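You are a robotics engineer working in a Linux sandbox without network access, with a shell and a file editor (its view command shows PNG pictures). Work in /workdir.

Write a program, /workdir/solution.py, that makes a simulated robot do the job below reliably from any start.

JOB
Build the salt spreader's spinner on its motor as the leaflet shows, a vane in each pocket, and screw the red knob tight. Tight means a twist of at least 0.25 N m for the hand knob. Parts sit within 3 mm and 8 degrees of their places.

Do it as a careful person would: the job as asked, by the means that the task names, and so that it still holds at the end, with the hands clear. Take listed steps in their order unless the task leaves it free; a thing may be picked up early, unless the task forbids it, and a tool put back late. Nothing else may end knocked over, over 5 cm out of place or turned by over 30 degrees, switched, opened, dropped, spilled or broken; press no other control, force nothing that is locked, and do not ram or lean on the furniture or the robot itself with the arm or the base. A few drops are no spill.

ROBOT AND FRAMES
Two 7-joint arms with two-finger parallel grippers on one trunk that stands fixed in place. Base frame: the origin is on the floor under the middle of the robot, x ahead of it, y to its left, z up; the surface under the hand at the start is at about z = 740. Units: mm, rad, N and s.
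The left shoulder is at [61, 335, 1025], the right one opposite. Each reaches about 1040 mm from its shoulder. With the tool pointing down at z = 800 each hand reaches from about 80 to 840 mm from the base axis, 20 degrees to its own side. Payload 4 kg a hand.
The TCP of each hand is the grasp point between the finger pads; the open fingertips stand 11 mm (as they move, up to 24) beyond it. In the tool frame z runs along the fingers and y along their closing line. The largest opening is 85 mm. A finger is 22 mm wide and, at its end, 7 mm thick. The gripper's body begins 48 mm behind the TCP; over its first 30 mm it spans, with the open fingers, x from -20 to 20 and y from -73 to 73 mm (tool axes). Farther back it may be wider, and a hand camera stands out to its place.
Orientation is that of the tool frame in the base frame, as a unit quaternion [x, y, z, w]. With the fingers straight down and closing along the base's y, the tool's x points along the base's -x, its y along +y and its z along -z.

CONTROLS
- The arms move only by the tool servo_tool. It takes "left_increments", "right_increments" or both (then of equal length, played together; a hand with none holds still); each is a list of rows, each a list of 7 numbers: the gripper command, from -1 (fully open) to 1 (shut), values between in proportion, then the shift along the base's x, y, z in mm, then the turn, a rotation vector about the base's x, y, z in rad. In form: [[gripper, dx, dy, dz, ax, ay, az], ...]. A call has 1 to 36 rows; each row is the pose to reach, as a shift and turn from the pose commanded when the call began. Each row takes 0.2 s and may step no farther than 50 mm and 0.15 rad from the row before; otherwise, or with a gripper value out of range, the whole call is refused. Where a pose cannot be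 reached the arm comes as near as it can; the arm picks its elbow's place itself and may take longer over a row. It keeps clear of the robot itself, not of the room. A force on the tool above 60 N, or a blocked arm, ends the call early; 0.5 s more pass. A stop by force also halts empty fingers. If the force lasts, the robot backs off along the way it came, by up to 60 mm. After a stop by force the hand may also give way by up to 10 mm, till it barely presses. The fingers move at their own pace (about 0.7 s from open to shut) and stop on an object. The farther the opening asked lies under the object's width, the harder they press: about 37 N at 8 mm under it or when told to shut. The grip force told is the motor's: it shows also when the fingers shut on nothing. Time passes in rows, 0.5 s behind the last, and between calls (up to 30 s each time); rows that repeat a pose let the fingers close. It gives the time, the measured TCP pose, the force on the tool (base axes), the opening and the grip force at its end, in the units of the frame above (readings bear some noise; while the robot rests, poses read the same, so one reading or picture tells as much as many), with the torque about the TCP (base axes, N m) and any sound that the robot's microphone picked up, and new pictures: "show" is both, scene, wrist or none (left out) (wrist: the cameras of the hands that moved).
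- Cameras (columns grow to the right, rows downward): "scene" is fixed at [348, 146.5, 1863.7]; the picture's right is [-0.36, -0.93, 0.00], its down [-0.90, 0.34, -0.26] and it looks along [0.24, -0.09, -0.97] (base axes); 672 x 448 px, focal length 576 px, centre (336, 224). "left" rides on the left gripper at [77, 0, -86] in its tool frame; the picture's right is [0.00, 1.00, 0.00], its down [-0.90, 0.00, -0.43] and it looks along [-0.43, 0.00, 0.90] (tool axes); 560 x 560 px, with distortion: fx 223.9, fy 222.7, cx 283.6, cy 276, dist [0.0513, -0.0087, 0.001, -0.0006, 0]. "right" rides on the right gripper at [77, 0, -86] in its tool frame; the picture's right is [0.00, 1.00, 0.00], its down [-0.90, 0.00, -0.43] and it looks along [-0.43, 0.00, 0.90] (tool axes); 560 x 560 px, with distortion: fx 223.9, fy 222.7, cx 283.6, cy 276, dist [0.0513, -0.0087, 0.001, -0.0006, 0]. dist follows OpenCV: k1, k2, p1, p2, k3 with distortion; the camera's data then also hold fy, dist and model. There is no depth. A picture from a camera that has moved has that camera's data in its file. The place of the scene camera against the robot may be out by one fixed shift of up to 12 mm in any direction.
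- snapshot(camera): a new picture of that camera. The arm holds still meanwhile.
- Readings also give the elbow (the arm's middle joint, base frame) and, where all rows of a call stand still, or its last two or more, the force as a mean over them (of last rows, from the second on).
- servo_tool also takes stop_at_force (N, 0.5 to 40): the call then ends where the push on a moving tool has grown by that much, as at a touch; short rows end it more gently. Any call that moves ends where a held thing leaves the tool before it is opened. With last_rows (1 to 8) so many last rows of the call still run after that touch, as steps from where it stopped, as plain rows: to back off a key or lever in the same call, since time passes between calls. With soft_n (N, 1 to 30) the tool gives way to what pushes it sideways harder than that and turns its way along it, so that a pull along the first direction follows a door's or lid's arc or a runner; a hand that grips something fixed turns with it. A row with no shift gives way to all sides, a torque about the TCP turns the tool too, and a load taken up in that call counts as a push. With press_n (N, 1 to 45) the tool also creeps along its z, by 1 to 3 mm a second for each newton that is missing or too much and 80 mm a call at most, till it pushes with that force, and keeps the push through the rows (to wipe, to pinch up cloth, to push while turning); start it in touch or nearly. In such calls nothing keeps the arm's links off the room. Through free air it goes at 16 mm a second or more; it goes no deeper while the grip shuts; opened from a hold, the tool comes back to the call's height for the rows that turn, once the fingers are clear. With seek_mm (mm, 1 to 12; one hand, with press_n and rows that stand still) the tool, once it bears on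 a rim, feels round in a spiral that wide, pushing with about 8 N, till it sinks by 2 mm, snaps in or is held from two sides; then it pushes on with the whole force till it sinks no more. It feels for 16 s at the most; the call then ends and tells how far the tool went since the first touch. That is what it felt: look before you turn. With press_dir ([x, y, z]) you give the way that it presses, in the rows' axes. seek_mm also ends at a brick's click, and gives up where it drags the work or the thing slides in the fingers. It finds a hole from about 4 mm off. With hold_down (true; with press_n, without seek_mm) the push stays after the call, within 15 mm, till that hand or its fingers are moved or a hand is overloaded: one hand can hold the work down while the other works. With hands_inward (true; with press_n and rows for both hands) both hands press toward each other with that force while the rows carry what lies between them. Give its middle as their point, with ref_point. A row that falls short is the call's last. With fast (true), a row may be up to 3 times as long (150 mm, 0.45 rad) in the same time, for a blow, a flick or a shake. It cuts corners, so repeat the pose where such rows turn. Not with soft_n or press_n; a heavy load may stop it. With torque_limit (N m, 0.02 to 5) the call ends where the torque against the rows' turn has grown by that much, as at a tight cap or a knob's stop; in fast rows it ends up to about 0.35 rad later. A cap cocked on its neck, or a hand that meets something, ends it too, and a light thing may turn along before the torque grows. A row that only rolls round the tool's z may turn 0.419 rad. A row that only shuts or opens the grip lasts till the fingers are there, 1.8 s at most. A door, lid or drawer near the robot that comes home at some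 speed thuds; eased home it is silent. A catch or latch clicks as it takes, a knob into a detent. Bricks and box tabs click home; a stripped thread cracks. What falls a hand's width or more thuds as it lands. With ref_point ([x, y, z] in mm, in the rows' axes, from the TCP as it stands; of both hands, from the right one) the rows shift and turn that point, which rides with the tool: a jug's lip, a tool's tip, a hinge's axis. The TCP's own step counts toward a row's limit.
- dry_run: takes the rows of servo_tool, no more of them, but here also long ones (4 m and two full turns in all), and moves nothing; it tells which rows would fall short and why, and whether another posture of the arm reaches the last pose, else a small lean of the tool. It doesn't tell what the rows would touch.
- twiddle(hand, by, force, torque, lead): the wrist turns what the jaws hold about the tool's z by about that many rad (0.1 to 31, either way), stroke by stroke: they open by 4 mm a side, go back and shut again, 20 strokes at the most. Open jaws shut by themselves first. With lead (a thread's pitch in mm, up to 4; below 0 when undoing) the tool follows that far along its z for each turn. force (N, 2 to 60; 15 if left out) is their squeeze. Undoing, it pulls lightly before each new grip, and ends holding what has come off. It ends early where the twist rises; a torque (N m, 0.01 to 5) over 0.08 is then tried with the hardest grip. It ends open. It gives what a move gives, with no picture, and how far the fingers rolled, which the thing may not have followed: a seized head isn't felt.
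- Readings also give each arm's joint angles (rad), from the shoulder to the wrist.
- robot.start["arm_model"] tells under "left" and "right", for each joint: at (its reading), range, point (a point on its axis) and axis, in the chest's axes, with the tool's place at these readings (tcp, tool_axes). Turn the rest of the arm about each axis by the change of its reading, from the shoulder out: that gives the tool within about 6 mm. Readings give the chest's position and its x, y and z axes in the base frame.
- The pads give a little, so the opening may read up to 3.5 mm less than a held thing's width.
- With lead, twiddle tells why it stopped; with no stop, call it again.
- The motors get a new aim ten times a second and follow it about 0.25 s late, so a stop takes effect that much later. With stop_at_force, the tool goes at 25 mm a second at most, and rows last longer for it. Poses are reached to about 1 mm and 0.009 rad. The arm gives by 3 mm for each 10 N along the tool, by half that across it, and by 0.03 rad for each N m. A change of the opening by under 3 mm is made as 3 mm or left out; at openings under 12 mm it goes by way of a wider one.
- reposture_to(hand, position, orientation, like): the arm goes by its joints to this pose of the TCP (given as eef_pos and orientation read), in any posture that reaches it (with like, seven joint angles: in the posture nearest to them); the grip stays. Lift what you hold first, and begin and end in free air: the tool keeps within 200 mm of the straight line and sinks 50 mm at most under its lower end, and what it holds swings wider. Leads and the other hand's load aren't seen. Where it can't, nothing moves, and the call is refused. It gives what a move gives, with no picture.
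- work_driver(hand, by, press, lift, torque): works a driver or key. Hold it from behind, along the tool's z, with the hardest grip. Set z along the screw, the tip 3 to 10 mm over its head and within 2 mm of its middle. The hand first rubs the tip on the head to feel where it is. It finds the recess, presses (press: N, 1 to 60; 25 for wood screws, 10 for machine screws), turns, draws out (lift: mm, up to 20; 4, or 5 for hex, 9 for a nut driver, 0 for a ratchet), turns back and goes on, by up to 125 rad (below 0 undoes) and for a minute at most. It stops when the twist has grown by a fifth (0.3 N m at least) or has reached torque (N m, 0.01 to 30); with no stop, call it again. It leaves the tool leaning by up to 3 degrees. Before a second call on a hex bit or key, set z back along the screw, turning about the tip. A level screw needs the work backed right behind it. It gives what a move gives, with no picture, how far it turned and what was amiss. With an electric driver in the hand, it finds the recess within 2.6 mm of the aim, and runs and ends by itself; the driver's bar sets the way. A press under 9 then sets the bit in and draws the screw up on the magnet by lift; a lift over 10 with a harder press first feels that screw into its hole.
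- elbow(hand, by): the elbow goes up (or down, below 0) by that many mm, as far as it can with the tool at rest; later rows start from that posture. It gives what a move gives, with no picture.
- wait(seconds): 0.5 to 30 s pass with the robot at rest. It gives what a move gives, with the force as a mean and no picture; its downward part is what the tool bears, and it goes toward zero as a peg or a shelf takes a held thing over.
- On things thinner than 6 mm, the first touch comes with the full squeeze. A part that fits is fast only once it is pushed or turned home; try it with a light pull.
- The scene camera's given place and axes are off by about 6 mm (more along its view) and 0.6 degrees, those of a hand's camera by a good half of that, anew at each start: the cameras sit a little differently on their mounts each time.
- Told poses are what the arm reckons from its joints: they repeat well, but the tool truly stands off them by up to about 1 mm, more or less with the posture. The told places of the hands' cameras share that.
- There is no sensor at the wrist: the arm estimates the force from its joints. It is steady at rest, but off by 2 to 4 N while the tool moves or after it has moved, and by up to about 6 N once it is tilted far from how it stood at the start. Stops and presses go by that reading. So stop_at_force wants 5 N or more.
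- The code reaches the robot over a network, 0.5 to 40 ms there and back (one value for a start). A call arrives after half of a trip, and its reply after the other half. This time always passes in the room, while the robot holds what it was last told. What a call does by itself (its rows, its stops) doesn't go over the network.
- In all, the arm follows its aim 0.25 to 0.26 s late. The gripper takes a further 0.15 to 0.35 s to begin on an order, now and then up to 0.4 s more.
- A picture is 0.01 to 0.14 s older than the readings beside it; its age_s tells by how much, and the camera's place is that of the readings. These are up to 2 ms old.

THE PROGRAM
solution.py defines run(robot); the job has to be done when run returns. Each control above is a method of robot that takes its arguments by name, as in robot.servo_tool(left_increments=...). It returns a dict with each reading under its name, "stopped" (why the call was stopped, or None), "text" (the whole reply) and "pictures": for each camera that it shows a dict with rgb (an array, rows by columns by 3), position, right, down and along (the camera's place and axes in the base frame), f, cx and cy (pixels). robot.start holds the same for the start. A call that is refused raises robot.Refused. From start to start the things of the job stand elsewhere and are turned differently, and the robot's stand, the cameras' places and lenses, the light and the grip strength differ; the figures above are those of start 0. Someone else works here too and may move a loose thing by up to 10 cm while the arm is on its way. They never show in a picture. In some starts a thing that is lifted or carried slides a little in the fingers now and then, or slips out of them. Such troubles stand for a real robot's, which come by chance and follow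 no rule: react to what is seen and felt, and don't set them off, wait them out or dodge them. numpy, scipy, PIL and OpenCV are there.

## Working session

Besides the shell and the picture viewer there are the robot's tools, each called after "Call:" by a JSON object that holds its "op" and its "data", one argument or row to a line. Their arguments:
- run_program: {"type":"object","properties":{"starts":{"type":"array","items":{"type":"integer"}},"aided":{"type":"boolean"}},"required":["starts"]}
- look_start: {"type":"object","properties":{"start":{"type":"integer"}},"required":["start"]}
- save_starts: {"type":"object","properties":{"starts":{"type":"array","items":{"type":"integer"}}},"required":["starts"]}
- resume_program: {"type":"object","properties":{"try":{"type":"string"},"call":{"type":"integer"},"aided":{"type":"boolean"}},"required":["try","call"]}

Start 0 reads:
time: 0.0
left_eef_pos: [447.8, 104.1, 1117.8]
left_orientation: [0.001, 1.0, 0.0, 0.0]
left_ft_force: [0.0, 0.0, 0.0]
left_wrist_torque: [0.0, 0.0, 0.0]
left_finger_gap: 85.3
left_grasp_force: 0.1
left_joint angles: [0.253, 0.358, -0.422, 1.222, 0.145, 1.592, 2.492]
left_elbow: [202.0, 299.0, 1419.9]
right_eef_pos: [376.4, -264.7, 1126.1]
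right_orientation: [0.001, 1.0, 0.0, 0.001]
right_ft_force: [0.0, 0.0, 0.0]
right_wrist_torque: [0.0, 0.0, 0.0]
right_finger_gap: 85.3
right_grasp_force: 0.1
right_joint angles: [2.072, -0.473, 1.278, 1.609, 0.456, 1.669, 2.36]
right_elbow: [158.0, -489.0, 1401.9]
chest position: [-0.1, 0.1, 1024.8]
chest axes: [[1.0, -0.0004, 0.0], [0.0004, 1.0, 0.0], [0.0, 0.0, 1.0]]
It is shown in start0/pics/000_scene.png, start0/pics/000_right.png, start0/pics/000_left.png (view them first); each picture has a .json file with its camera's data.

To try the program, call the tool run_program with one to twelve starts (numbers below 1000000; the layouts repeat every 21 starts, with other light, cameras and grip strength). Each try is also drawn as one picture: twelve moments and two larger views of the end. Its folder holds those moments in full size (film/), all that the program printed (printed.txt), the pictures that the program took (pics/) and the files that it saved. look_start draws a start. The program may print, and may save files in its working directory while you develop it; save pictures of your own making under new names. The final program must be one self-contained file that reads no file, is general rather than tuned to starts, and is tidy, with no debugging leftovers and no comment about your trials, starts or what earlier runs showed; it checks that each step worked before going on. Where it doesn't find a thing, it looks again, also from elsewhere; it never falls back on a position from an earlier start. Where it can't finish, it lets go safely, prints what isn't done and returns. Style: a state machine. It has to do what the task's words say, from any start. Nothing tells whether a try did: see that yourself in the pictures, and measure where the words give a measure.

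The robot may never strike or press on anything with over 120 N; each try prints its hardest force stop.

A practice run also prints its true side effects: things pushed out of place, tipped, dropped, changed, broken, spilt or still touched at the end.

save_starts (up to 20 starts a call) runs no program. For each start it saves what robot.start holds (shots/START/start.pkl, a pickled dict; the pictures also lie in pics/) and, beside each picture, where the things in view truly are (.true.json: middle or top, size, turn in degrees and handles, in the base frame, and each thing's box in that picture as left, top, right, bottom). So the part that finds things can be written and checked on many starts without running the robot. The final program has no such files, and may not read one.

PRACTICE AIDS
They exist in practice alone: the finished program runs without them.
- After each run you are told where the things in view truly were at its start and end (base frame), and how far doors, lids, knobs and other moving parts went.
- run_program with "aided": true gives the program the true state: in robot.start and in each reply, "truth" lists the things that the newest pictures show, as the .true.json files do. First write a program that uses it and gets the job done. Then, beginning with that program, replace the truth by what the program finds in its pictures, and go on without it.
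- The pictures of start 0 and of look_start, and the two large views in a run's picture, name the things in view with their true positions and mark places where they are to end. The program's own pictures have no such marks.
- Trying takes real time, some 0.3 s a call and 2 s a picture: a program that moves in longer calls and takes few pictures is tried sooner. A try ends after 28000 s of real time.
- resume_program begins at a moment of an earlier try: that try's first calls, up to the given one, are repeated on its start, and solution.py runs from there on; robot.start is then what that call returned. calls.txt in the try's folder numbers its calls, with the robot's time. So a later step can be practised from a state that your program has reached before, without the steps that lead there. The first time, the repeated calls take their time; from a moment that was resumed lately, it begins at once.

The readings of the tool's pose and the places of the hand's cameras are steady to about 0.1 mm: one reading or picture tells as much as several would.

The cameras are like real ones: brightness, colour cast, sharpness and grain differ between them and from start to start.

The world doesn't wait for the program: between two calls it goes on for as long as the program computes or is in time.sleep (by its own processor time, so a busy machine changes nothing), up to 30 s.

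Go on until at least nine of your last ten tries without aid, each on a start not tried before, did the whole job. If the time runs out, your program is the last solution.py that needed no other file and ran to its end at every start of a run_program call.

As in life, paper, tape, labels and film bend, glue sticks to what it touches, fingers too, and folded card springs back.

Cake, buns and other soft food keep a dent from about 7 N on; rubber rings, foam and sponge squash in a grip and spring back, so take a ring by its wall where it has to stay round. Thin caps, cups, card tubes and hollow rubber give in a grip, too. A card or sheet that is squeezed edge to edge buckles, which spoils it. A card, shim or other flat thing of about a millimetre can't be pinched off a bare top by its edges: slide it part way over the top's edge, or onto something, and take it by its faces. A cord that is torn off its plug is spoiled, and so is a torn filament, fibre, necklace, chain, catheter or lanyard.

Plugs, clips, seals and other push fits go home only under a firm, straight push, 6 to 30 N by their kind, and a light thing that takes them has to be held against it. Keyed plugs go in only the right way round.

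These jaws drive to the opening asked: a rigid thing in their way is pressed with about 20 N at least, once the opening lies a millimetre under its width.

```bash
cd /workdir; ls -laR . | head -50; cat start0/pics/*.json; nproc; free -g; python3 -c "import cv2, scipy, numpy; print(cv2.__version__, scipy.__version__, numpy.__version__)"; pip list 2>/dev/null
```

```text
.:
total 16
drwxr-xr-x  4 agent agent 4096 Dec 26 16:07 .
drwxr-xr-x 22 root  root  4096 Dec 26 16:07 ..
drwxr-xr-x  2 agent agent 4096 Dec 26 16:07 pics
drwxr-xr-x  3 agent agent 4096 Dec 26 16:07 start0

./pics:
total 8
drwxr-xr-x 2 agent agent 4096 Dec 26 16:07 .
drwxr-xr-x 4 agent agent 4096 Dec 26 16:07 ..

./start0:
total 12
drwxr-xr-x 3 agent agent 4096 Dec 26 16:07 .
drwxr-xr-x 4 agent agent 4096 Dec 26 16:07 ..
drwxr-xr-x 2 agent agent 4096 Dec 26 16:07 pics

./start0/pics:
total 1288
drwxr-xr-x 2 agent agent   4096 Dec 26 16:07 .
drwxr-xr-x 3 agent agent   4096 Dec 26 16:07 ..
-rw-r--r-- 1 agent agent    268 Jan  1  1970 000_left.json
-rw-r--r-- 1 agent agent 372638 Jan  1  1970 000_left.png
-rw-r--r-- 1 agent agent    274 Jan  1  1970 000_right.json
-rw-r--r-- 1 agent agent 454892 Jan  1  1970 000_right.png
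-rw-r--r-- 1 agent agent    196 Jan  1  1970 000_scene.json
-rw-r--r-- 1 agent agent 464601 Jan  1  1970 000_scene.png
{"position": [371.0, 103.5, 1203.8], "right": [0.0011, 1.0, -0.0001], "down": [0.9028, -0.001, 0.43], "along": [0.43, -0.0005, -0.9028], "f": 223.9, "cx": 283.6, "cy": 276.0, "fy": 222.7, "dist": [0.0513, -0.0087, 0.001, -0.0006, 0], "model": "radial", "age_s": 0.031}{"position": [298.3, -263.8, 1212.9], "right": [0.0014, 1.0, -0.0003], "down": [0.9019, -0.0012, 0.4319], "along": [0.4319, -0.0008, -0.9019], "f": 223.9, "cx": 283.6, "cy": 276.0, "fy": 222.7, "dist": [0.0513, -0.0087, 0.001, -0.0006, 0], "model": "radial", "age_s": 0.019}{"position": [348.0, 146.5, 1863.7], "right": [-0.3572, -0.934, 0.0], "down": [-0.9017, 0.3448, -0.2609], "along": [0.2437, -0.0932, -0.9654], "f": 576.0, "cx": 336.0, "cy": 224.0, "age_s": 0.032}2
               total        used        free      shared  buff/cache   available
Mem:               3           0           3           0           0           3
Swap:              0           0           0
4.12.0 1.16.1 2.3.5
```

View /workdir/start0/pics/000_scene.png

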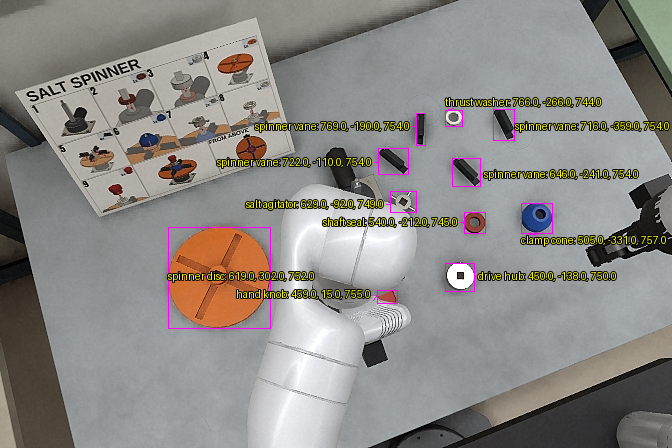

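View /workdir/start0/pics/000_left.png

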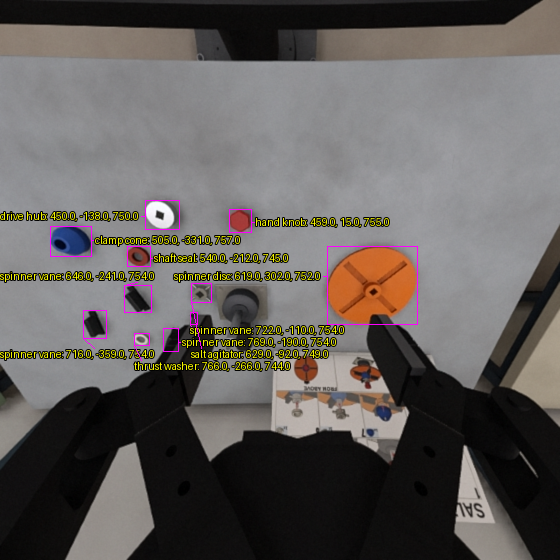

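View /workdir/start0/pics/000_right.png

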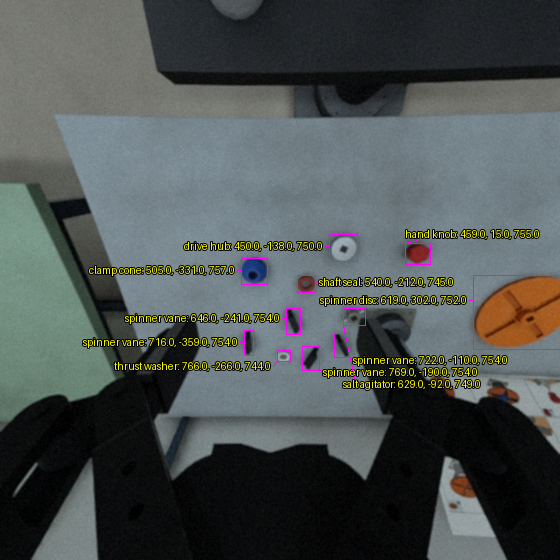

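Call:
{"op": "save_starts", "data": {
  "starts": [0,1,2,3,4,5,6,7,8,9,10,11,12,13,14,15,16,17,18,19]
}}

```text
shots/0: start.pkl, pics/000_scene.true.json, pics/000_right.true.json, pics/000_left.true.json
shots/1: start.pkl, pics/000_scene.true.json, pics/000_right.true.json, pics/000_left.true.json
shots/2: start.pkl, pics/000_scene.true.json, pics/000_right.true.json, pics/000_left.true.json
shots/3: start.pkl, pics/000_scene.true.json, pics/000_right.true.json, pics/000_left.true.json
shots/4: start.pkl, pics/000_scene.true.json, pics/000_right.true.json, pics/000_left.true.json
shots/5: start.pkl, pics/000_scene.true.json, pics/000_right.true.json, pics/000_left.true.json
shots/6: start.pkl, pics/000_scene.true.json, pics/000_right.true.json, pics/000_left.true.json
shots/7: start.pkl, pics/000_scene.true.json, pics/000_right.true.json, pics/000_left.true.json
shots/8: start.pkl, pics/000_scene.true.json, pics/000_right.true.json, pics/000_left.true.json
shots/9: start.pkl, pics/000_scene.true.json, pics/000_right.true.json, pics/000_left.true.json
shots/10: start.pkl, pics/000_scene.true.json, pics/000_right.true.json, pics/000_left.true.json
shots/11: start.pkl, pics/000_scene.true.json, pics/000_right.true.json, pics/000_left.true.json
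shots/12: start.pkl, pics/000_scene.true.json, pics/000_right.true.json, pics/000_left.true.json
shots/13: start.pkl, pics/000_scene.true.json, pics/000_right.true.json, pics/000_left.true.json
shots/14: start.pkl, pics/000_scene.true.json, pics/000_right.true.json, pics/000_left.true.json
shots/15: start.pkl, pics/000_scene.true.json, pics/000_right.true.json, pics/000_left.true.json
shots/16: start.pkl, pics/000_scene.true.json, pics/000_right.true.json, pics/000_left.true.json
shots/17: start.pkl, pics/000_scene.true.json, pics/000_right.true.json, pics/000_left.true.json
shots/18: start.pkl, pics/000_scene.true.json, pics/000_right.true.json, pics/000_left.true.json
shots/19: start.pkl, pics/000_scene.true.json, pics/000_right.true.json, pics/000_left.true.json
```

```bash
cd /workdir; python3 -c "
from PIL import Image
im=Image.open('start0/pics/000_scene.png').crop((0,10,310,230)).resize((1550,1100),Image.LANCZOS); im.save('/tmp/l.png')"
```

```text
(no output)
```

View /tmp/l.png

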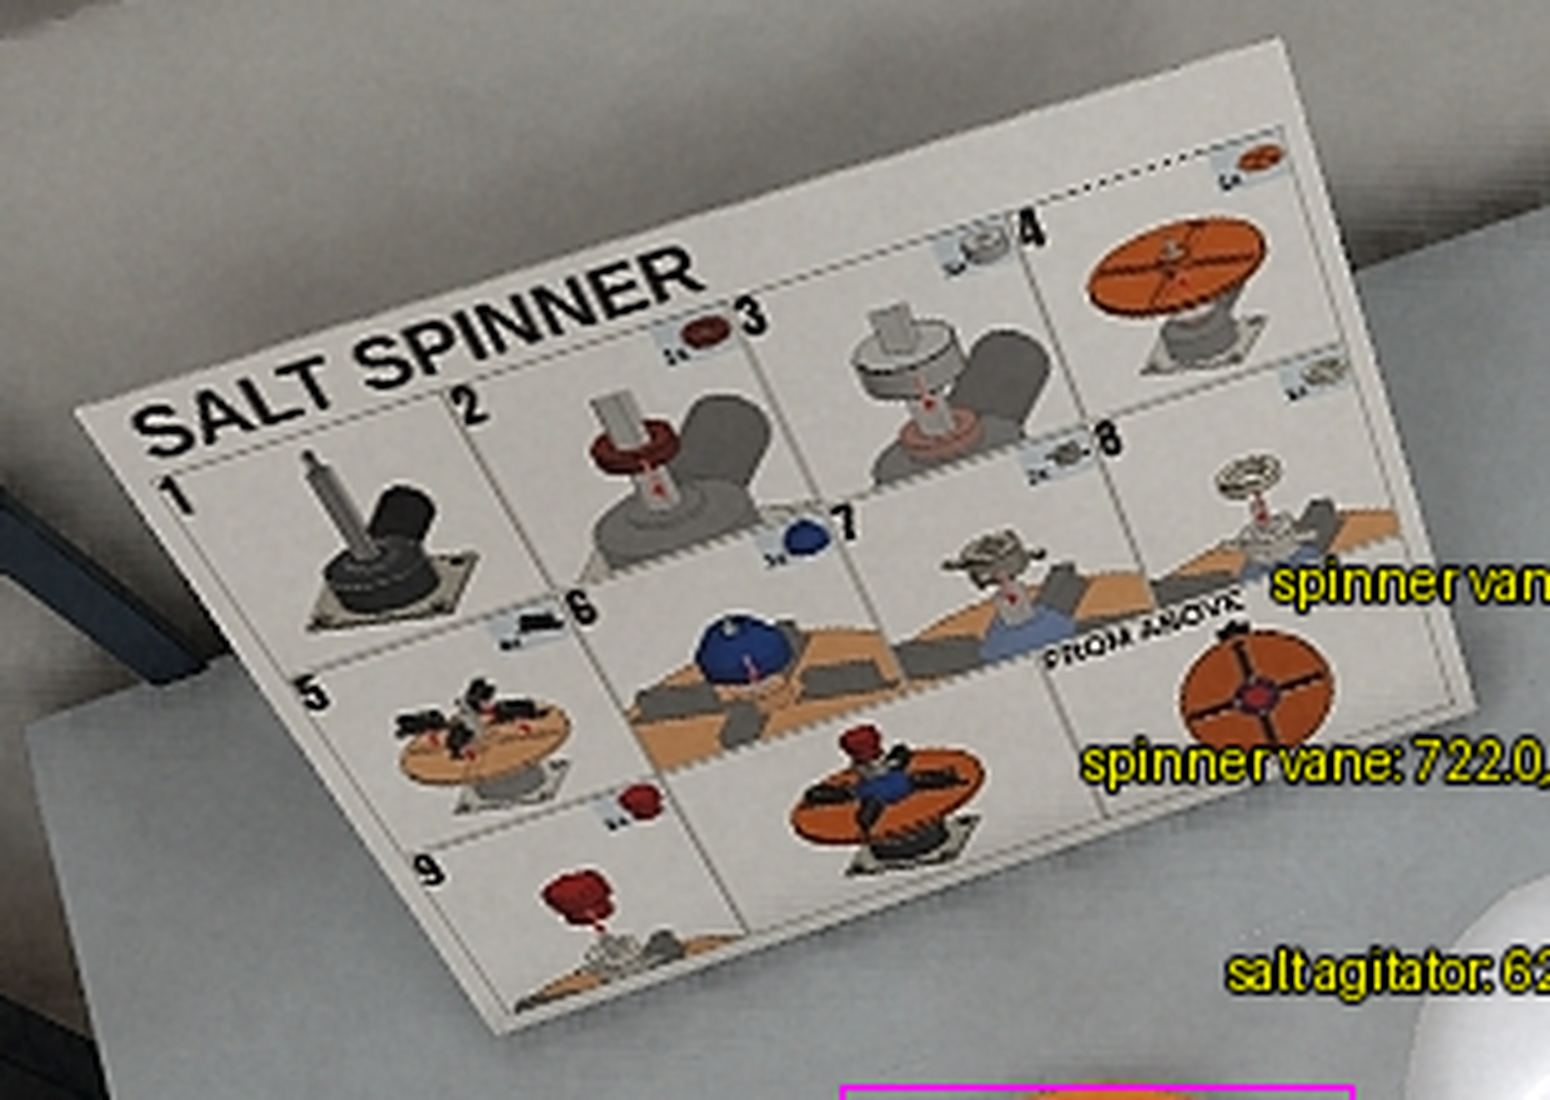

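```bash
cd /workdir; ls shots/0 shots/0/pics; cat shots/0/pics/000_scene.true.json; echo; python3 -c "
import pickle
d=pickle.load(open('shots/0/start.pkl','rb'))
for k,v in d.items():
    if k=='pictures':
        for c,p in v.items(): print(c,{a:(b if a!='rgb' else b.shape) for a,b in p.items()})
    else: print(k,repr(v))
"
```

```text
shots/0:
pics
start.pkl

shots/0/pics:
000_left.json
000_left.png
000_left.true.json
000_right.json
000_right.png
000_right.true.json
000_scene.json
000_scene.png
000_scene.true.json
{"time_s": 0.0, "things": [{"name": "shaft seal", "centre": [540.0, -212.0, 745.0], "size": [42.0, 42.0, 10.0], "yaw": -90.0, "tilt": 0, "foot_top_z": [740.0, 750.0], "box": [464, 212, 485, 233]}, {"name": "drive hub", "centre": [450.0, -138.0, 750.0], "size": [52.0, 52.0, 20.0], "yaw": -112.0, "tilt": 0, "foot_top_z": [740.0, 760.0], "box": [445, 263, 474, 291]}, {"name": "spinner disc", "centre": [619.0, 302.0, 752.0], "size": [199.0, 199.0, 24.0], "yaw": -44.0, "tilt": 0, "foot_top_z": [740.0, 764.0], "box": [168, 227, 270, 328]}, {"name": "spinner vane", "centre": [722.0, -110.0, 754.0], "size": [69.0, 14.0, 28.0], "yaw": 28.0, "tilt": 0, "foot_top_z": [740.0, 768.0], "box": [378, 148, 408, 174]}, {"name": "spinner vane", "centre": [769.0, -190.0, 754.0], "size": [69.0, 14.0, 28.0], "yaw": -25.0, "tilt": 0, "foot_top_z": [740.0, 768.0], "box": [416, 113, 425, 145]}, {"name": "spinner vane", "centre": [646.0, -241.0, 754.0], "size": [69.0, 14.0, 28.0], "yaw": 20.0, "tilt": 0, "foot_top_z": [740.0, 768.0], "box": [452, 158, 480, 186]}, {"name": "spinner vane", "centre": [716.0, -359.0, 754.0], "size": [69.0, 14.0, 28.0], "yaw": 0.0, "tilt": 0, "foot_top_z": [740.0, 768.0], "box": [493, 109, 514, 140]}, {"name": "clamp cone", "centre": [505.0, -331.0, 757.0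], "size": [58.0, 58.0, 34.0], "yaw": -76.0, "tilt": 0, "foot_top_z": [740.0, 774.0], "box": [521, 203, 552, 233]}, {"name": "salt agitator", "centre": [629.0, -92.0, 749.0], "size": [59.0, 59.0, 18.0], "yaw": -54.0, "tilt": 0, "foot_top_z": [740.0, 758.0], "box": [390, 191, 416, 212]}, {"name": "thrust washer", "centre": [766.0, -266.0, 744.0], "size": [34.0, 34.0, 8.0], "yaw": -81.0, "tilt": 0, "foot_top_z": [740.0, 748.0], "box": [445, 110, 462, 126]}, {"name": "hand knob", "centre": [459.0, 15.0, 755.0], "size": [42.0, 42.0, 31.0], "yaw": -121.0, "tilt": 0, "foot_top_z": [740.0, 771.0], "box": [377, 290, 397, 303]}]}
stopped None
text 'time: 0.0\nleft_eef_pos: [447.8, 104.1, 1117.8]\nleft_orientation: [0.001, 1.0, 0.0, 0.0]\nleft_ft_force: [0.0, 0.0, 0.0]\nleft_wrist_torque: [0.0, 0.0, 0.0]\nleft_finger_gap: 85.3\nleft_grasp_force: 0.1\nleft_joint angles: [0.253, 0.358, -0.422, 1.222, 0.145, 1.592, 2.492]\nleft_elbow: [202.0, 299.0, 1419.9]\nright_eef_pos: [376.4, -264.7, 1126.1]\nright_orientation: [0.001, 1.0, 0.0, 0.001]\nright_ft_force: [0.0, 0.0, 0.0]\nright_wrist_torque: [0.0, 0.0, 0.0]\nright_finger_gap: 85.3\nright_grasp_force: 0.1\nright_joint angles: [2.072, -0.473, 1.278, 1.609, 0.456, 1.669, 2.36]\nright_elbow: [158.0, -489.0, 1401.9]\nchest position: [-0.1, 0.1, 1024.8]\nchest axes: [[1.0, -0.0004, 0.0], [0.0004, 1.0, 0.0], [0.0, 0.0, 1.0]]'
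time 0.0
left_eef_pos [447.8, 104.1, 1117.8]
left_orientation [0.001, 1.0, 0.0, 0.0]
left_ft_force [0.0, 0.0, 0.0]
left_wrist_torque [0.0, 0.0, 0.0]
left_finger_gap 85.3
left_grasp_force 0.1
left_joint angles [0.253, 0.358, -0.422, 1.222, 0.145, 1.592, 2.492]
left_elbow [202.0, 299.0, 1419.9]
right_eef_pos [376.4, -264.7, 1126.1]
right_orientation [0.001, 1.0, 0.0, 0.001]
right_ft_force [0.0, 0.0, 0.0]
right_wrist_torque [0.0, 0.0, 0.0]
right_finger_gap 85.3
right_grasp_force 0.1
right_joint angles [2.072, -0.473, 1.278, 1.609, 0.456, 1.669, 2.36]
right_elbow [158.0, -489.0, 1401.9]
chest position [-0.1, 0.1, 1024.8]
chest axes [[1.0, -0.0004, 0.0], [0.0004, 1.0, 0.0], [0.0, 0.0, 1.0]]
scene {'position': array([ 348. ,  146.5, 1863.7]), 'right': array([-0.3572, -0.934 ,  0.    ]), 'down': array([-0.9017,  0.3448, -0.2609]), 'along': array([ 0.2437, -0.0932, -0.9654]), 'f': 576.0, 'cx': 336.0, 'cy': 224.0, 'age_s': 0.032, 'rgb': (448, 672, 3)}
right {'position': array([ 298.3, -263.8, 1212.9]), 'right': array([ 1.4e-03,  1.0e+00, -3.0e-04]), 'down': array([ 0.9019, -0.0012,  0.4319]), 'along': array([ 4.319e-01, -8.000e-04, -9.019e-01]), 'f': 223.9, 'cx': 283.6, 'cy': 276.0, 'fy': 222.7, 'dist': array([ 0.0513, -0.0087,  0.001 , -0.0006,  0.    ]), 'model': 'radial', 'age_s': 0.019, 'rgb': (560, 560, 3)}
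left {'position': array([ 371. ,  103.5, 1203.8]), 'right': array([ 1.1e-03,  1.0e+00, -1.0e-04]), 'down': array([ 0.9028, -0.001 ,  0.43  ]), 'along': array([ 4.300e-01, -5.000e-04, -9.028e-01]), 'f': 223.9, 'cx': 283.6, 'cy': 276.0, 'fy': 222.7, 'dist': array([ 0.0513, -0.0087,  0.001 , -0.0006,  0.    ]), 'model': 'radial', 'age_s': 0.031, 'rgb': (560, 560, 3)}
arm_model {'left': {'at': [0.25377, 0.35779, -0.4222, 1.22138, 0.14399, 1.59226, 2.49303], 'range': [[-3.05433, 3.05433], [-2.19911, 2.19911], [-3.05433, 3.05433], [0.03491, 2.53073], [-3.05433, 3.05433], [-2.04204, 2.04204], [-3.05433, 3.05433]], 'point': [[60.0, 330.0, -128.4], [61.4, 335.2, 0.0], [134.3, 322.9, 197.1], [201.8, 299.3, 395.0], [363.9, 168.4, 400.2], [448.2, 104.2, 402.4], [448.0, 104.2, 234.9]], 'axis': [[0.0, 0.0, -1.0], [0.2511, 0.968, 0.0], [0.339, -0.088, 0.9367], [0.6006, 0.7866, -0.1435], [0.7965, -0.6044, 0.0205], [0.6045, 0.7966, 0.0], [-0.0008, 0.0005, -1.0]], 'slides': [False, False, False, False, False, False, False], 'tcp': [447.9, 104.2, 92.9], 'tool_axes': [[-1.0, 0.0006, 0.0008], [0.0006, 1.0, 0.0005], [-0.0008, 0.0005, -1.0]]}, 'right': {'at': [2.07136, -0.47351, 1.27671, 1.60867, 0.45483, 1.66819, 2.36038], 'range': [[-3.05433, 3.05433], [-2.19911, 2.19911], [-3.05433, 3.05433], [0.03491, 2.53073], [-3.05433, 3.05433], [-2.04204, 2.04204], [-3.05433, 3.05433]], 'point': [[60.0, -330.0, -128.4], [64.7, -327.4, 0.0], [116.3, -408.5, 187.2], [158.2, -488.8, 377.3], [301.3, -339.0, 400.5], [376.1, -264.7, 410.9], [376.2, -264.5, 243.5]], 'axis': [[0.0, 0.0, 1.0], [-0.8773, -0.4799, 0.0], [-0.2188, 0.4, -0.89], [-0.663, 0.6082, 0.4364], [-0.7071, -0.7003, -0.0983], [-0.7036, 0.7106, -0.0009], [-0.0014, -0.0001, 1.0]], 'slides': [False, False, False, False, False, False, False], 'tcp':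 [376.4, -264.5, 101.4], 'tool_axes': [[-1.0, 0.0008, -0.0014], [0.0008, 1.0, 0.0001], [0.0014, 0.0001, -1.0]]}}
```

```bash
cd /workdir; python3 -c "
from PIL import Image
for k in range(2):
    W=Image.new('RGB',(672*3,448*3))
    for i in range(9):
        W.paste(Image.open(f'shots/{k*9+i}/pics/000_scene.png'),((i%3)*672,(i//3)*448))
    W.save(f'/tmp/m{k}.png')
"
```

```text
(no output)
```

View /tmp/m0.png

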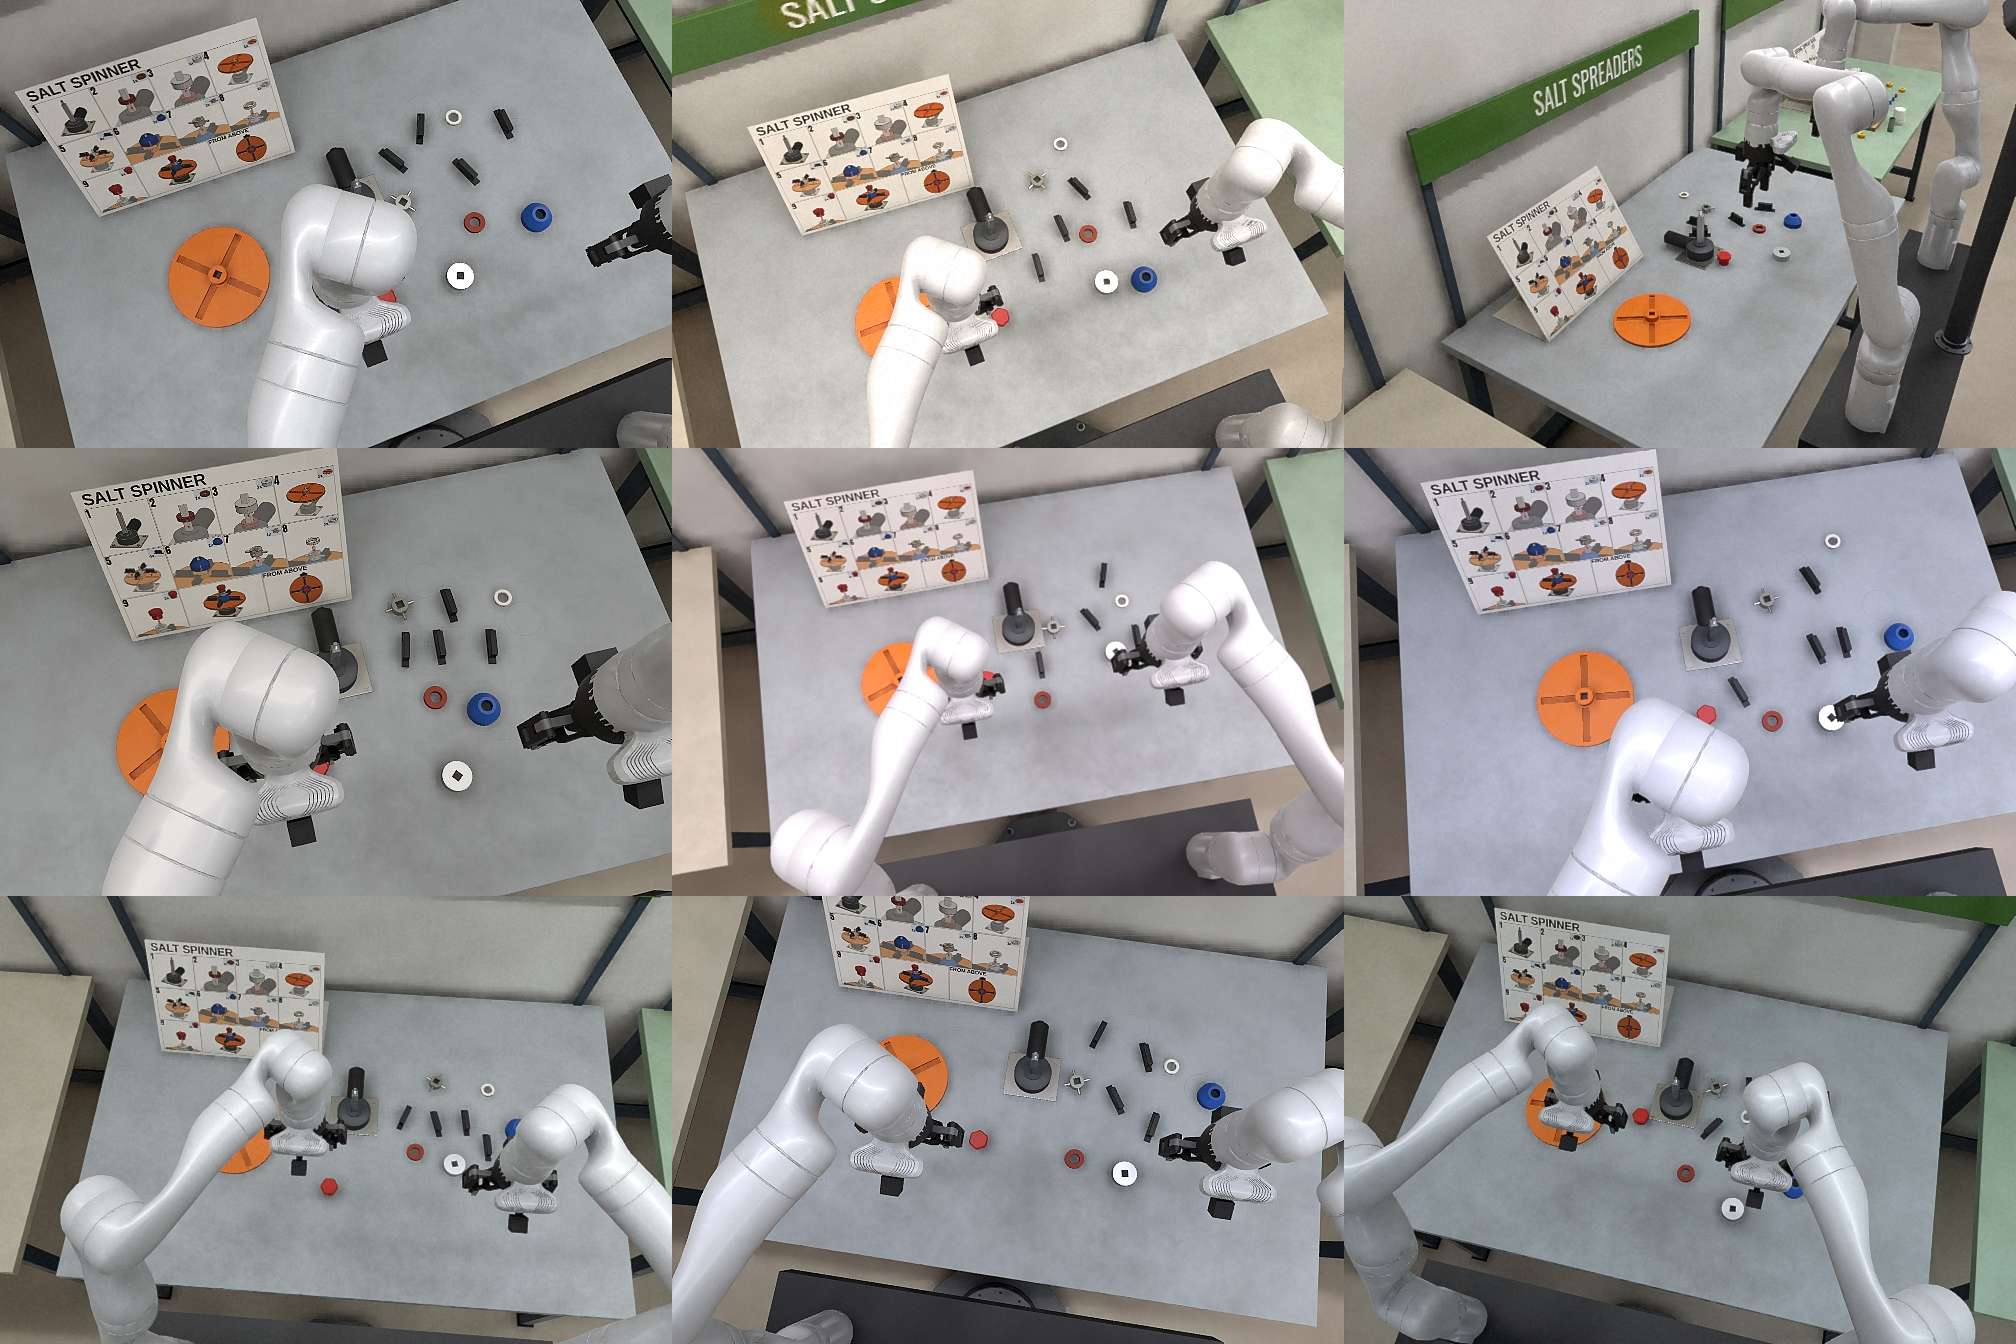

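```bash
cd /workdir; python3 -c "
import json,glob,pickle
for s in range(20):
    T={}
    for c in ['scene','left','right']:
        for t in json.load(open(f'shots/{s}/pics/000_{c}.true.json'))['things']:
            T[(t['name'],tuple(t['centre']))]=t
    d=pickle.load(open(f'shots/{s}/start.pkl','rb'))
    print(s,d['left_eef_pos'],d['right_eef_pos'],d['pictures']['left']['f'],d['pictures']['right']['f'],d['chest position'])
    print('   ',' | '.join(f\"{k[0].split()[1]} {k[1][0]:.0f},{k[1][1]:.0f},{t['foot_top_z'][0]:.0f} y{t['yaw']:.0f}\" for k,t in sorted(T.items())))
    print('   ',set((k[0].split()[1],tuple(t['size'])) for k,t in T.items()) if s<3 else '')
"
```

```text
0 [447.8, 104.1, 1117.8] [376.4, -264.7, 1126.1] 223.9 223.9 [-0.1, 0.1, 1024.8]
    cone 505,-331,740 y-76 | hub 450,-138,740 y-112 | knob 459,15,740 y-121 | agitator 629,-92,740 y-54 | seal 540,-212,740 y-90 | disc 619,302,740 y-44 | vane 646,-241,740 y20 | vane 716,-359,740 y0 | vane 722,-110,740 y28 | vane 769,-190,740 y-25 | washer 766,-266,740 y-81
    {('cone', (58.0, 58.0, 34.0)), ('knob', (42.0, 42.0, 31.0)), ('agitator', (59.0, 59.0, 18.0)), ('vane', (69.0, 14.0, 28.0)), ('hub', (52.0, 52.0, 20.0)), ('washer', (34.0, 34.0, 8.0)), ('seal', (42.0, 42.0, 10.0)), ('disc', (199.0, 199.0, 24.0))}
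1 [441.7, 128.0, 1062.2] [441.0, -317.8, 1057.1] 223.9 223.9 [-0.1, -0.2, 1024.6]
    cone 440,-290,740 y-78 | hub 464,-206,740 y-112 | knob 473,47,740 y-67 | agitator 753,-153,740 y-66 | seal 587,-216,740 y-75 | disc 550,256,740 y-90 | vane 553,-76,740 y-6 | vane 596,-327,740 y-8 | vane 622,-163,740 y1 | vane 700,-241,740 y20 | washer 825,-244,740 y-86
    {('cone', (58.0, 58.0, 34.0)), ('knob', (42.0, 42.0, 31.0)), ('agitator', (59.0, 59.0, 18.0)), ('vane', (69.0, 14.0, 28.0)), ('hub', (52.0, 52.0, 20.0)), ('washer', (34.0, 34.0, 8.0)), ('seal', (42.0, 42.0, 10.0)), ('disc', (199.0, 199.0, 24.0))}
2 [440.1, 132.4, 1079.9] [409.5, -209.7, 1130.2] 223.9 223.9 [-0.1, 0.0, 1024.8]
    cone 489,-300,740 y-67 | hub 450,-115,740 y-51 | knob 581,-1,740 y-91 | agitator 765,-226,740 y-48 | seal 566,-213,740 y-76 | disc 624,315,740 y-57 | vane 601,-331,740 y19 | vane 648,-217,740 y-21 | vane 711,-89,740 y30 | vane 749,-137,740 y4 | washer 877,-272,740 y-94
    {('cone', (58.0, 58.0, 34.0)), ('knob', (42.0, 42.0, 31.0)), ('agitator', (59.0, 59.0, 18.0)), ('vane', (69.0, 14.0, 28.0)), ('hub', (52.0, 52.0, 20.0)), ('washer', (34.0, 34.0, 8.0)), ('seal', (42.0, 42.0, 10.0)), ('disc', (199.0, 199.0, 24.0))}
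3 [447.8, 103.3, 1116.6] [407.6, -212.8, 1152.4] 223.9 223.9 [0.1, 0.1, 1024.6]
    cone 532,-246,740 y-116 | hub 426,-163,740 y-50 | knob 494,71,740 y-100 | agitator 761,-149,740 y-81 | seal 573,-167,740 y-98 | disc 596,310,740 y-61 | vane 646,-297,740 y-12 | vane 667,-202,740 y-6 | vane 676,-139,740 y-15 | vane 744,-243,740 y1 | washer 735,-348,740 y-115
    
4 [436.7, 144.3, 1075.4] [420.2, -186.7, 1158.7] 223.9 223.9 [0.1, -0.1, 1024.7]
    cone 556,-370,740 y-59 | hub 561,-227,740 y-65 | knob 545,97,740 y-54 | agitator 652,-88,740 y-94 | seal 476,-28,740 y-119 | disc 579,303,740 y-70 | vane 564,-38,740 y-1 | vane 593,-288,740 y-3 | vane 659,-184,740 y28 | vane 772,-241,740 y-18 | washer 693,-273,740 y-85
    
5 [357.5, 117.3, 1144.7] [419.8, -186.4, 1071.3] 223.9 223.9 [-0.0, 0.0, 1025.2]
    cone 607,-396,740 y-85 | hub 462,-212,740 y-58 | knob 509,36,740 y-119 | agitator 735,-137,740 y-82 | seal 477,-95,740 y-90 | disc 589,273,740 y-95 | vane 548,-40,740 y20 | vane 612,-219,740 y13 | vane 617,-279,740 y1 | vane 767,-242,740 y20 | washer 849,-312,740 y-91
    
6 [452.9, 80.6, 1094.4] [376.1, -265.1, 1129.7] 223.9 223.9 [-0.1, 0.0, 1024.9]
    cone 647,-404,740 y-100 | hub 545,-248,740 y-76 | knob 467,46,740 y-89 | agitator 763,-202,740 y-30 | seal 574,-155,740 y-71 | disc 588,285,740 y-61 | vane 599,-329,740 y5 | vane 652,-205,740 y15 | vane 660,-277,740 y6 | vane 664,-126,740 y-22 | washer 753,-333,740 y-104
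    
7 [432.4, 157.7, 1104.8] [468.8, -274.9, 1072.2] 223.9 223.9 [-0.1, -0.0, 1025.0]
    cone 672,-398,740 y-87 | hub 471,-225,740 y-81 | knob 496,94,740 y-124 | agitator 659,-100,740 y-68 | seal 488,-116,740 y-80 | disc 613,285,740 y-55 | vane 584,-276,740 y-13 | vane 633,-190,740 y32 | vane 742,-247,740 y19 | vane 780,-135,740 y-19 | washer 728,-306,740 y-96
    
8 [445.5, 112.0, 1084.7] [410.7, -206.5, 1124.0] 223.9 223.9 [-0.0, -0.2, 1024.7]
    cone 519,-319,740 y-77 | hub 430,-189,740 y-82 | knob 604,76,740 y-87 | agitator 727,-88,740 y-57 | seal 493,-64,740 y-91 | disc 588,264,740 y-88 | vane 569,-217,740 y15 | vane 619,-99,740 y-32 | vane 744,-170,740 y15 | vane 749,-362,740 y12 | washer 669,-179,740 y-60
    
9 [432.3, 157.6, 1143.1] [462.9, -286.0, 1061.1] 223.9 223.9 [-0.1, 0.0, 1024.7]
    cone 411,-277,740 y-91 | hub 492,-241,740 y-109 | knob 566,12,740 y-74 | agitator 750,-224,740 y-60 | seal 478,-100,740 y-67 | disc 577,293,740 y-85 | vane 619,-231,740 y6 | vane 631,-355,740 y-16 | vane 639,-131,740 y3 | vane 737,-146,740 y-2 | washer 809,-309,740 y-87
    
10 [435.0, 149.0, 1135.5] [455.8, -296.9, 1092.9] 223.9 223.9 [0.0, -0.0, 1024.8]
    cone 552,-243,740 y-114 | hub 465,-159,740 y-107 | knob 537,37,740 y-110 | agitator 753,-219,740 y-48 | seal 500,-36,740 y-75 | disc 600,260,740 y-89 | vane 647,-344,740 y25 | vane 647,-256,740 y12 | vane 649,-145,740 y-35 | vane 709,-89,740 y-11 | washer 730,-327,740 y-86
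    
11 [505.5, 200.5, 1053.9] [472.0, -269.0, 1063.0] 223.9 223.9 [-0.1, 0.1, 1024.8]
    cone 533,-321,740 y-120 | hub 438,-189,740 y-108 | knob 639,94,740 y-92 | agitator 750,-211,740 y-36 | seal 542,-121,740 y-82 | disc 616,285,740 y-48 | vane 569,-215,740 y3 | vane 636,-274,740 y-15 | vane 646,-333,740 y-26 | vane 672,-99,740 y10 | washer 858,-224,740 y-100
    
12 [446.6, 110.0, 1062.9] [484.5, -244.9, 1071.7] 223.9 223.9 [-0.1, -0.0, 1024.8]
    cone 481,-287,740 y-97 | hub 480,-209,740 y-97 | knob 477,-10,740 y-55 | agitator 755,-224,740 y-76 | seal 551,-153,740 y-82 | disc 586,267,740 y-77 | vane 538,-95,740 y14 | vane 617,-211,740 y-15 | vane 631,-169,740 y2 | vane 656,-95,740 y-7 | washer 612,-332,740 y-108
    
13 [355.8, 122.9, 1156.6] [459.1, -291.4, 1082.5] 223.9 223.9 [-0.0, -0.3, 1024.8]
    cone 467,-338,740 y-114 | hub 411,-118,740 y-107 | knob 652,165,740 y-88 | agitator 755,-185,740 y-82 | seal 634,-165,740 y-75 | disc 587,305,740 y-91 | vane 523,-82,740 y15 | vane 582,-296,740 y12 | vane 612,-255,740 y6 | vane 748,-250,740 y-8 | washer 682,-316,740 y-71
    
14 [424.4, 175.5, 1153.6] [500.0, -213.1, 1049.5] 223.9 223.9 [0.0, 0.0, 1024.9]
    cone 628,-386,740 y-63 | hub 515,-229,740 y-105 | knob 598,83,740 y-94 | agitator 763,-211,740 y-70 | seal 509,-141,740 y-89 | disc 628,291,740 y-69 | vane 626,-151,740 y3 | vane 636,-314,740 y10 | vane 674,-189,740 y4 | vane 715,-120,740 y24 | washer 858,-273,740 y-81
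    
15 [451.7, 85.3, 1086.2] [453.0, -301.0, 1097.0] 223.9 223.9 [-0.2, -0.1, 1024.8]
    cone 448,-251,740 y-120 | hub 465,-138,740 y-66 | knob 580,32,740 y-88 | agitator 773,-163,740 y-94 | seal 593,-165,740 y-91 | disc 581,289,740 y-59 | vane 567,-225,740 y28 | vane 684,-184,740 y4 | vane 709,-92,740 y31 | vane 768,-359,740 y-19 | washer 672,-340,740 y-102
    
16 [449.7, 97.9, 1129.6] [467.5, -277.1, 1073.1] 223.9 223.9 [-0.0, 0.0, 1024.8]
    cone 484,-253,740 y-86 | hub 438,-166,740 y-89 | knob 592,75,740 y-122 | agitator 745,-147,740 y-84 | seal 544,-171,740 y-97 | disc 560,276,740 y-72 | vane 541,-37,740 y2 | vane 613,-334,740 y29 | vane 619,-125,740 y-31 | vane 625,-279,740 y-5 | washer 794,-256,740 y-74
    
17 [365.8, 87.3, 1156.3] [423.3, -179.8, 1100.7] 223.9 223.9 [-0.2, 0.0, 1024.8]
    cone 676,-385,740 y-89 | hub 460,-161,740 y-88 | knob 539,17,740 y-101 | agitator 678,-86,740 y-93 | seal 448,-80,740 y-104 | disc 576,293,740 y-52 | vane 552,-327,740 y21 | vane 629,-208,740 y-7 | vane 654,-255,740 y-9 | vane 720,-154,740 y2 | washer 820,-255,740 y-122
    
18 [504.4, 201.5, 1054.7] [460.0, -290.5, 1093.7] 223.9 223.9 [-0.0, -0.0, 1024.9]Traceback (most recent call last):
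  File "<string>", line 10, in <module>
    print('   ',' | '.join(f"{k[0].split()[1]} {k[1][0]:.0f},{k[1][1]:.0f},{t['foot_top_z'][0]:.0f} y{t['yaw']:.0f}" for k,t in sorted(T.items())))
                ~~~~~~~~~~^^^^^^^^^^^^^^^^^^^^^^^^^^^^^^^^^^^^^^^^^^^^^^^^^^^^^^^^^^^^^^^^^^^^^^^^^^^^^^^^^^^^^^^^^^^^^^^^^^^^^^^^^^^^^^^^^^^^^^^^
  File "<string>", line 10, in <genexpr>
    print('   ',' | '.join(f"{k[0].split()[1]} {k[1][0]:.0f},{k[1][1]:.0f},{t['foot_top_z'][0]:.0f} y{t['yaw']:.0f}" for k,t in sorted(T.items())))
                              ~~~~~~~~~~~~^^^
IndexError: list index out of range
```

Call:
{"op": "look_start", "data": {
  "start": 20
}}

```text
time: 0.0
left_eef_pos: [440.3, 132.0, 1127.2]
left_orientation: [0.0, 1.0, 0.0, 0.0]
left_ft_force: [0.0, 0.0, 0.0]
left_wrist_torque: [0.0, 0.0, 0.0]
left_finger_gap: 85.2
left_grasp_force: 0.1
left_joint angles: [0.052, 0.339, -0.642, 1.255, 0.201, 1.611, 2.482]
left_elbow: [196.2, 330.0, 1423.0]
right_eef_pos: [422.8, -181.4, 1073.5]
right_orientation: [0.0, 1.0, 0.0, 0.001]
right_ft_force: [0.0, 0.0, 0.0]
right_wrist_torque: [0.0, 0.0, 0.0]
right_finger_gap: 85.2
right_grasp_force: 0.1
right_joint angles: [-0.328, 0.332, -0.984, 1.527, 0.278, 1.431, 2.471]
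right_elbow: [182.1, -379.8, 1424.2]
chest position: [0.0, 0.0, 1025.0]
chest axes: [[1.0, 0.0, 0.0], [0.0, 1.0, 0.0], [0.0, 0.0, 1.0]]
pictures: runs/002_start20/pics/000_scene.png, runs/002_start20/pics/000_right.png, runs/002_start20/pics/000_left.png
```

```bash
cd /workdir; python3 -c "
import json,glob,pickle
for s in range(20):
    T={}
    for c in ['scene','left','right']:
        for t in json.load(open(f'shots/{s}/pics/000_{c}.true.json'))['things']:
            T[(t['name'],tuple(t['centre']))]=t
    for k,t in T.items():
        if k[0] not in ('shaft seal','drive hub','spinner disc','spinner vane','clamp cone','salt agitator','thrust washer','hand knob'): print(s,t)
    if s>=18: print('   ',' | '.join(f\"{k[0].split()[-1]} {k[1][0]:.0f},{k[1][1]:.0f},{t['foot_top_z'][0]:.0f} y{t['yaw']:.0f}\" for k,t in sorted(T.items())))
"
python3 -c "
from PIL import Image
W=Image.new('RGB',(672*3,448*4))
for i in range(11):
    W.paste(Image.open(f'shots/{9+i}/pics/000_scene.png'),((i%3)*672,(i//3)*448))
W.paste(Image.open('runs/002_start20/pics/000_scene.png'),(2*672,3*448))
W.save(f'/tmp/m1.png')
"
```

```text
18 {'name': 'leaflet', 'centre': [896.0, 195.0, 873.0], 'size': [420.0, 193.0, 265.0], 'yaw': -88.0, 'tilt': 0, 'foot_top_z': [740.0, 1005.0], 'box': [379, 346, 576, 540]}
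    cone 524,-357,740 y-122 | hub 460,-229,740 y-97 | knob 508,23,740 y-117 | leaflet 896,195,740 y-88 | agitator 742,-105,740 y-64 | seal 615,-135,740 y-78 | disc 613,310,740 y-87 | vane 602,-249,740 y2 | vane 708,-177,740 y-9 | vane 751,-363,740 y13 | vane 780,-244,740 y-21 | washer 712,-298,740 y-80
    cone 488,-345,740 y-102 | hub 482,-225,740 y-56 | knob 512,77,740 y-120 | agitator 741,-113,740 y-88 | seal 461,-106,740 y-54 | disc 620,301,740 y-77 | vane 541,-83,740 y-21 | vane 607,-207,740 y-3 | vane 647,-154,740 y-1 | vane 725,-364,740 y-29 | washer 862,-289,740 y-88
```

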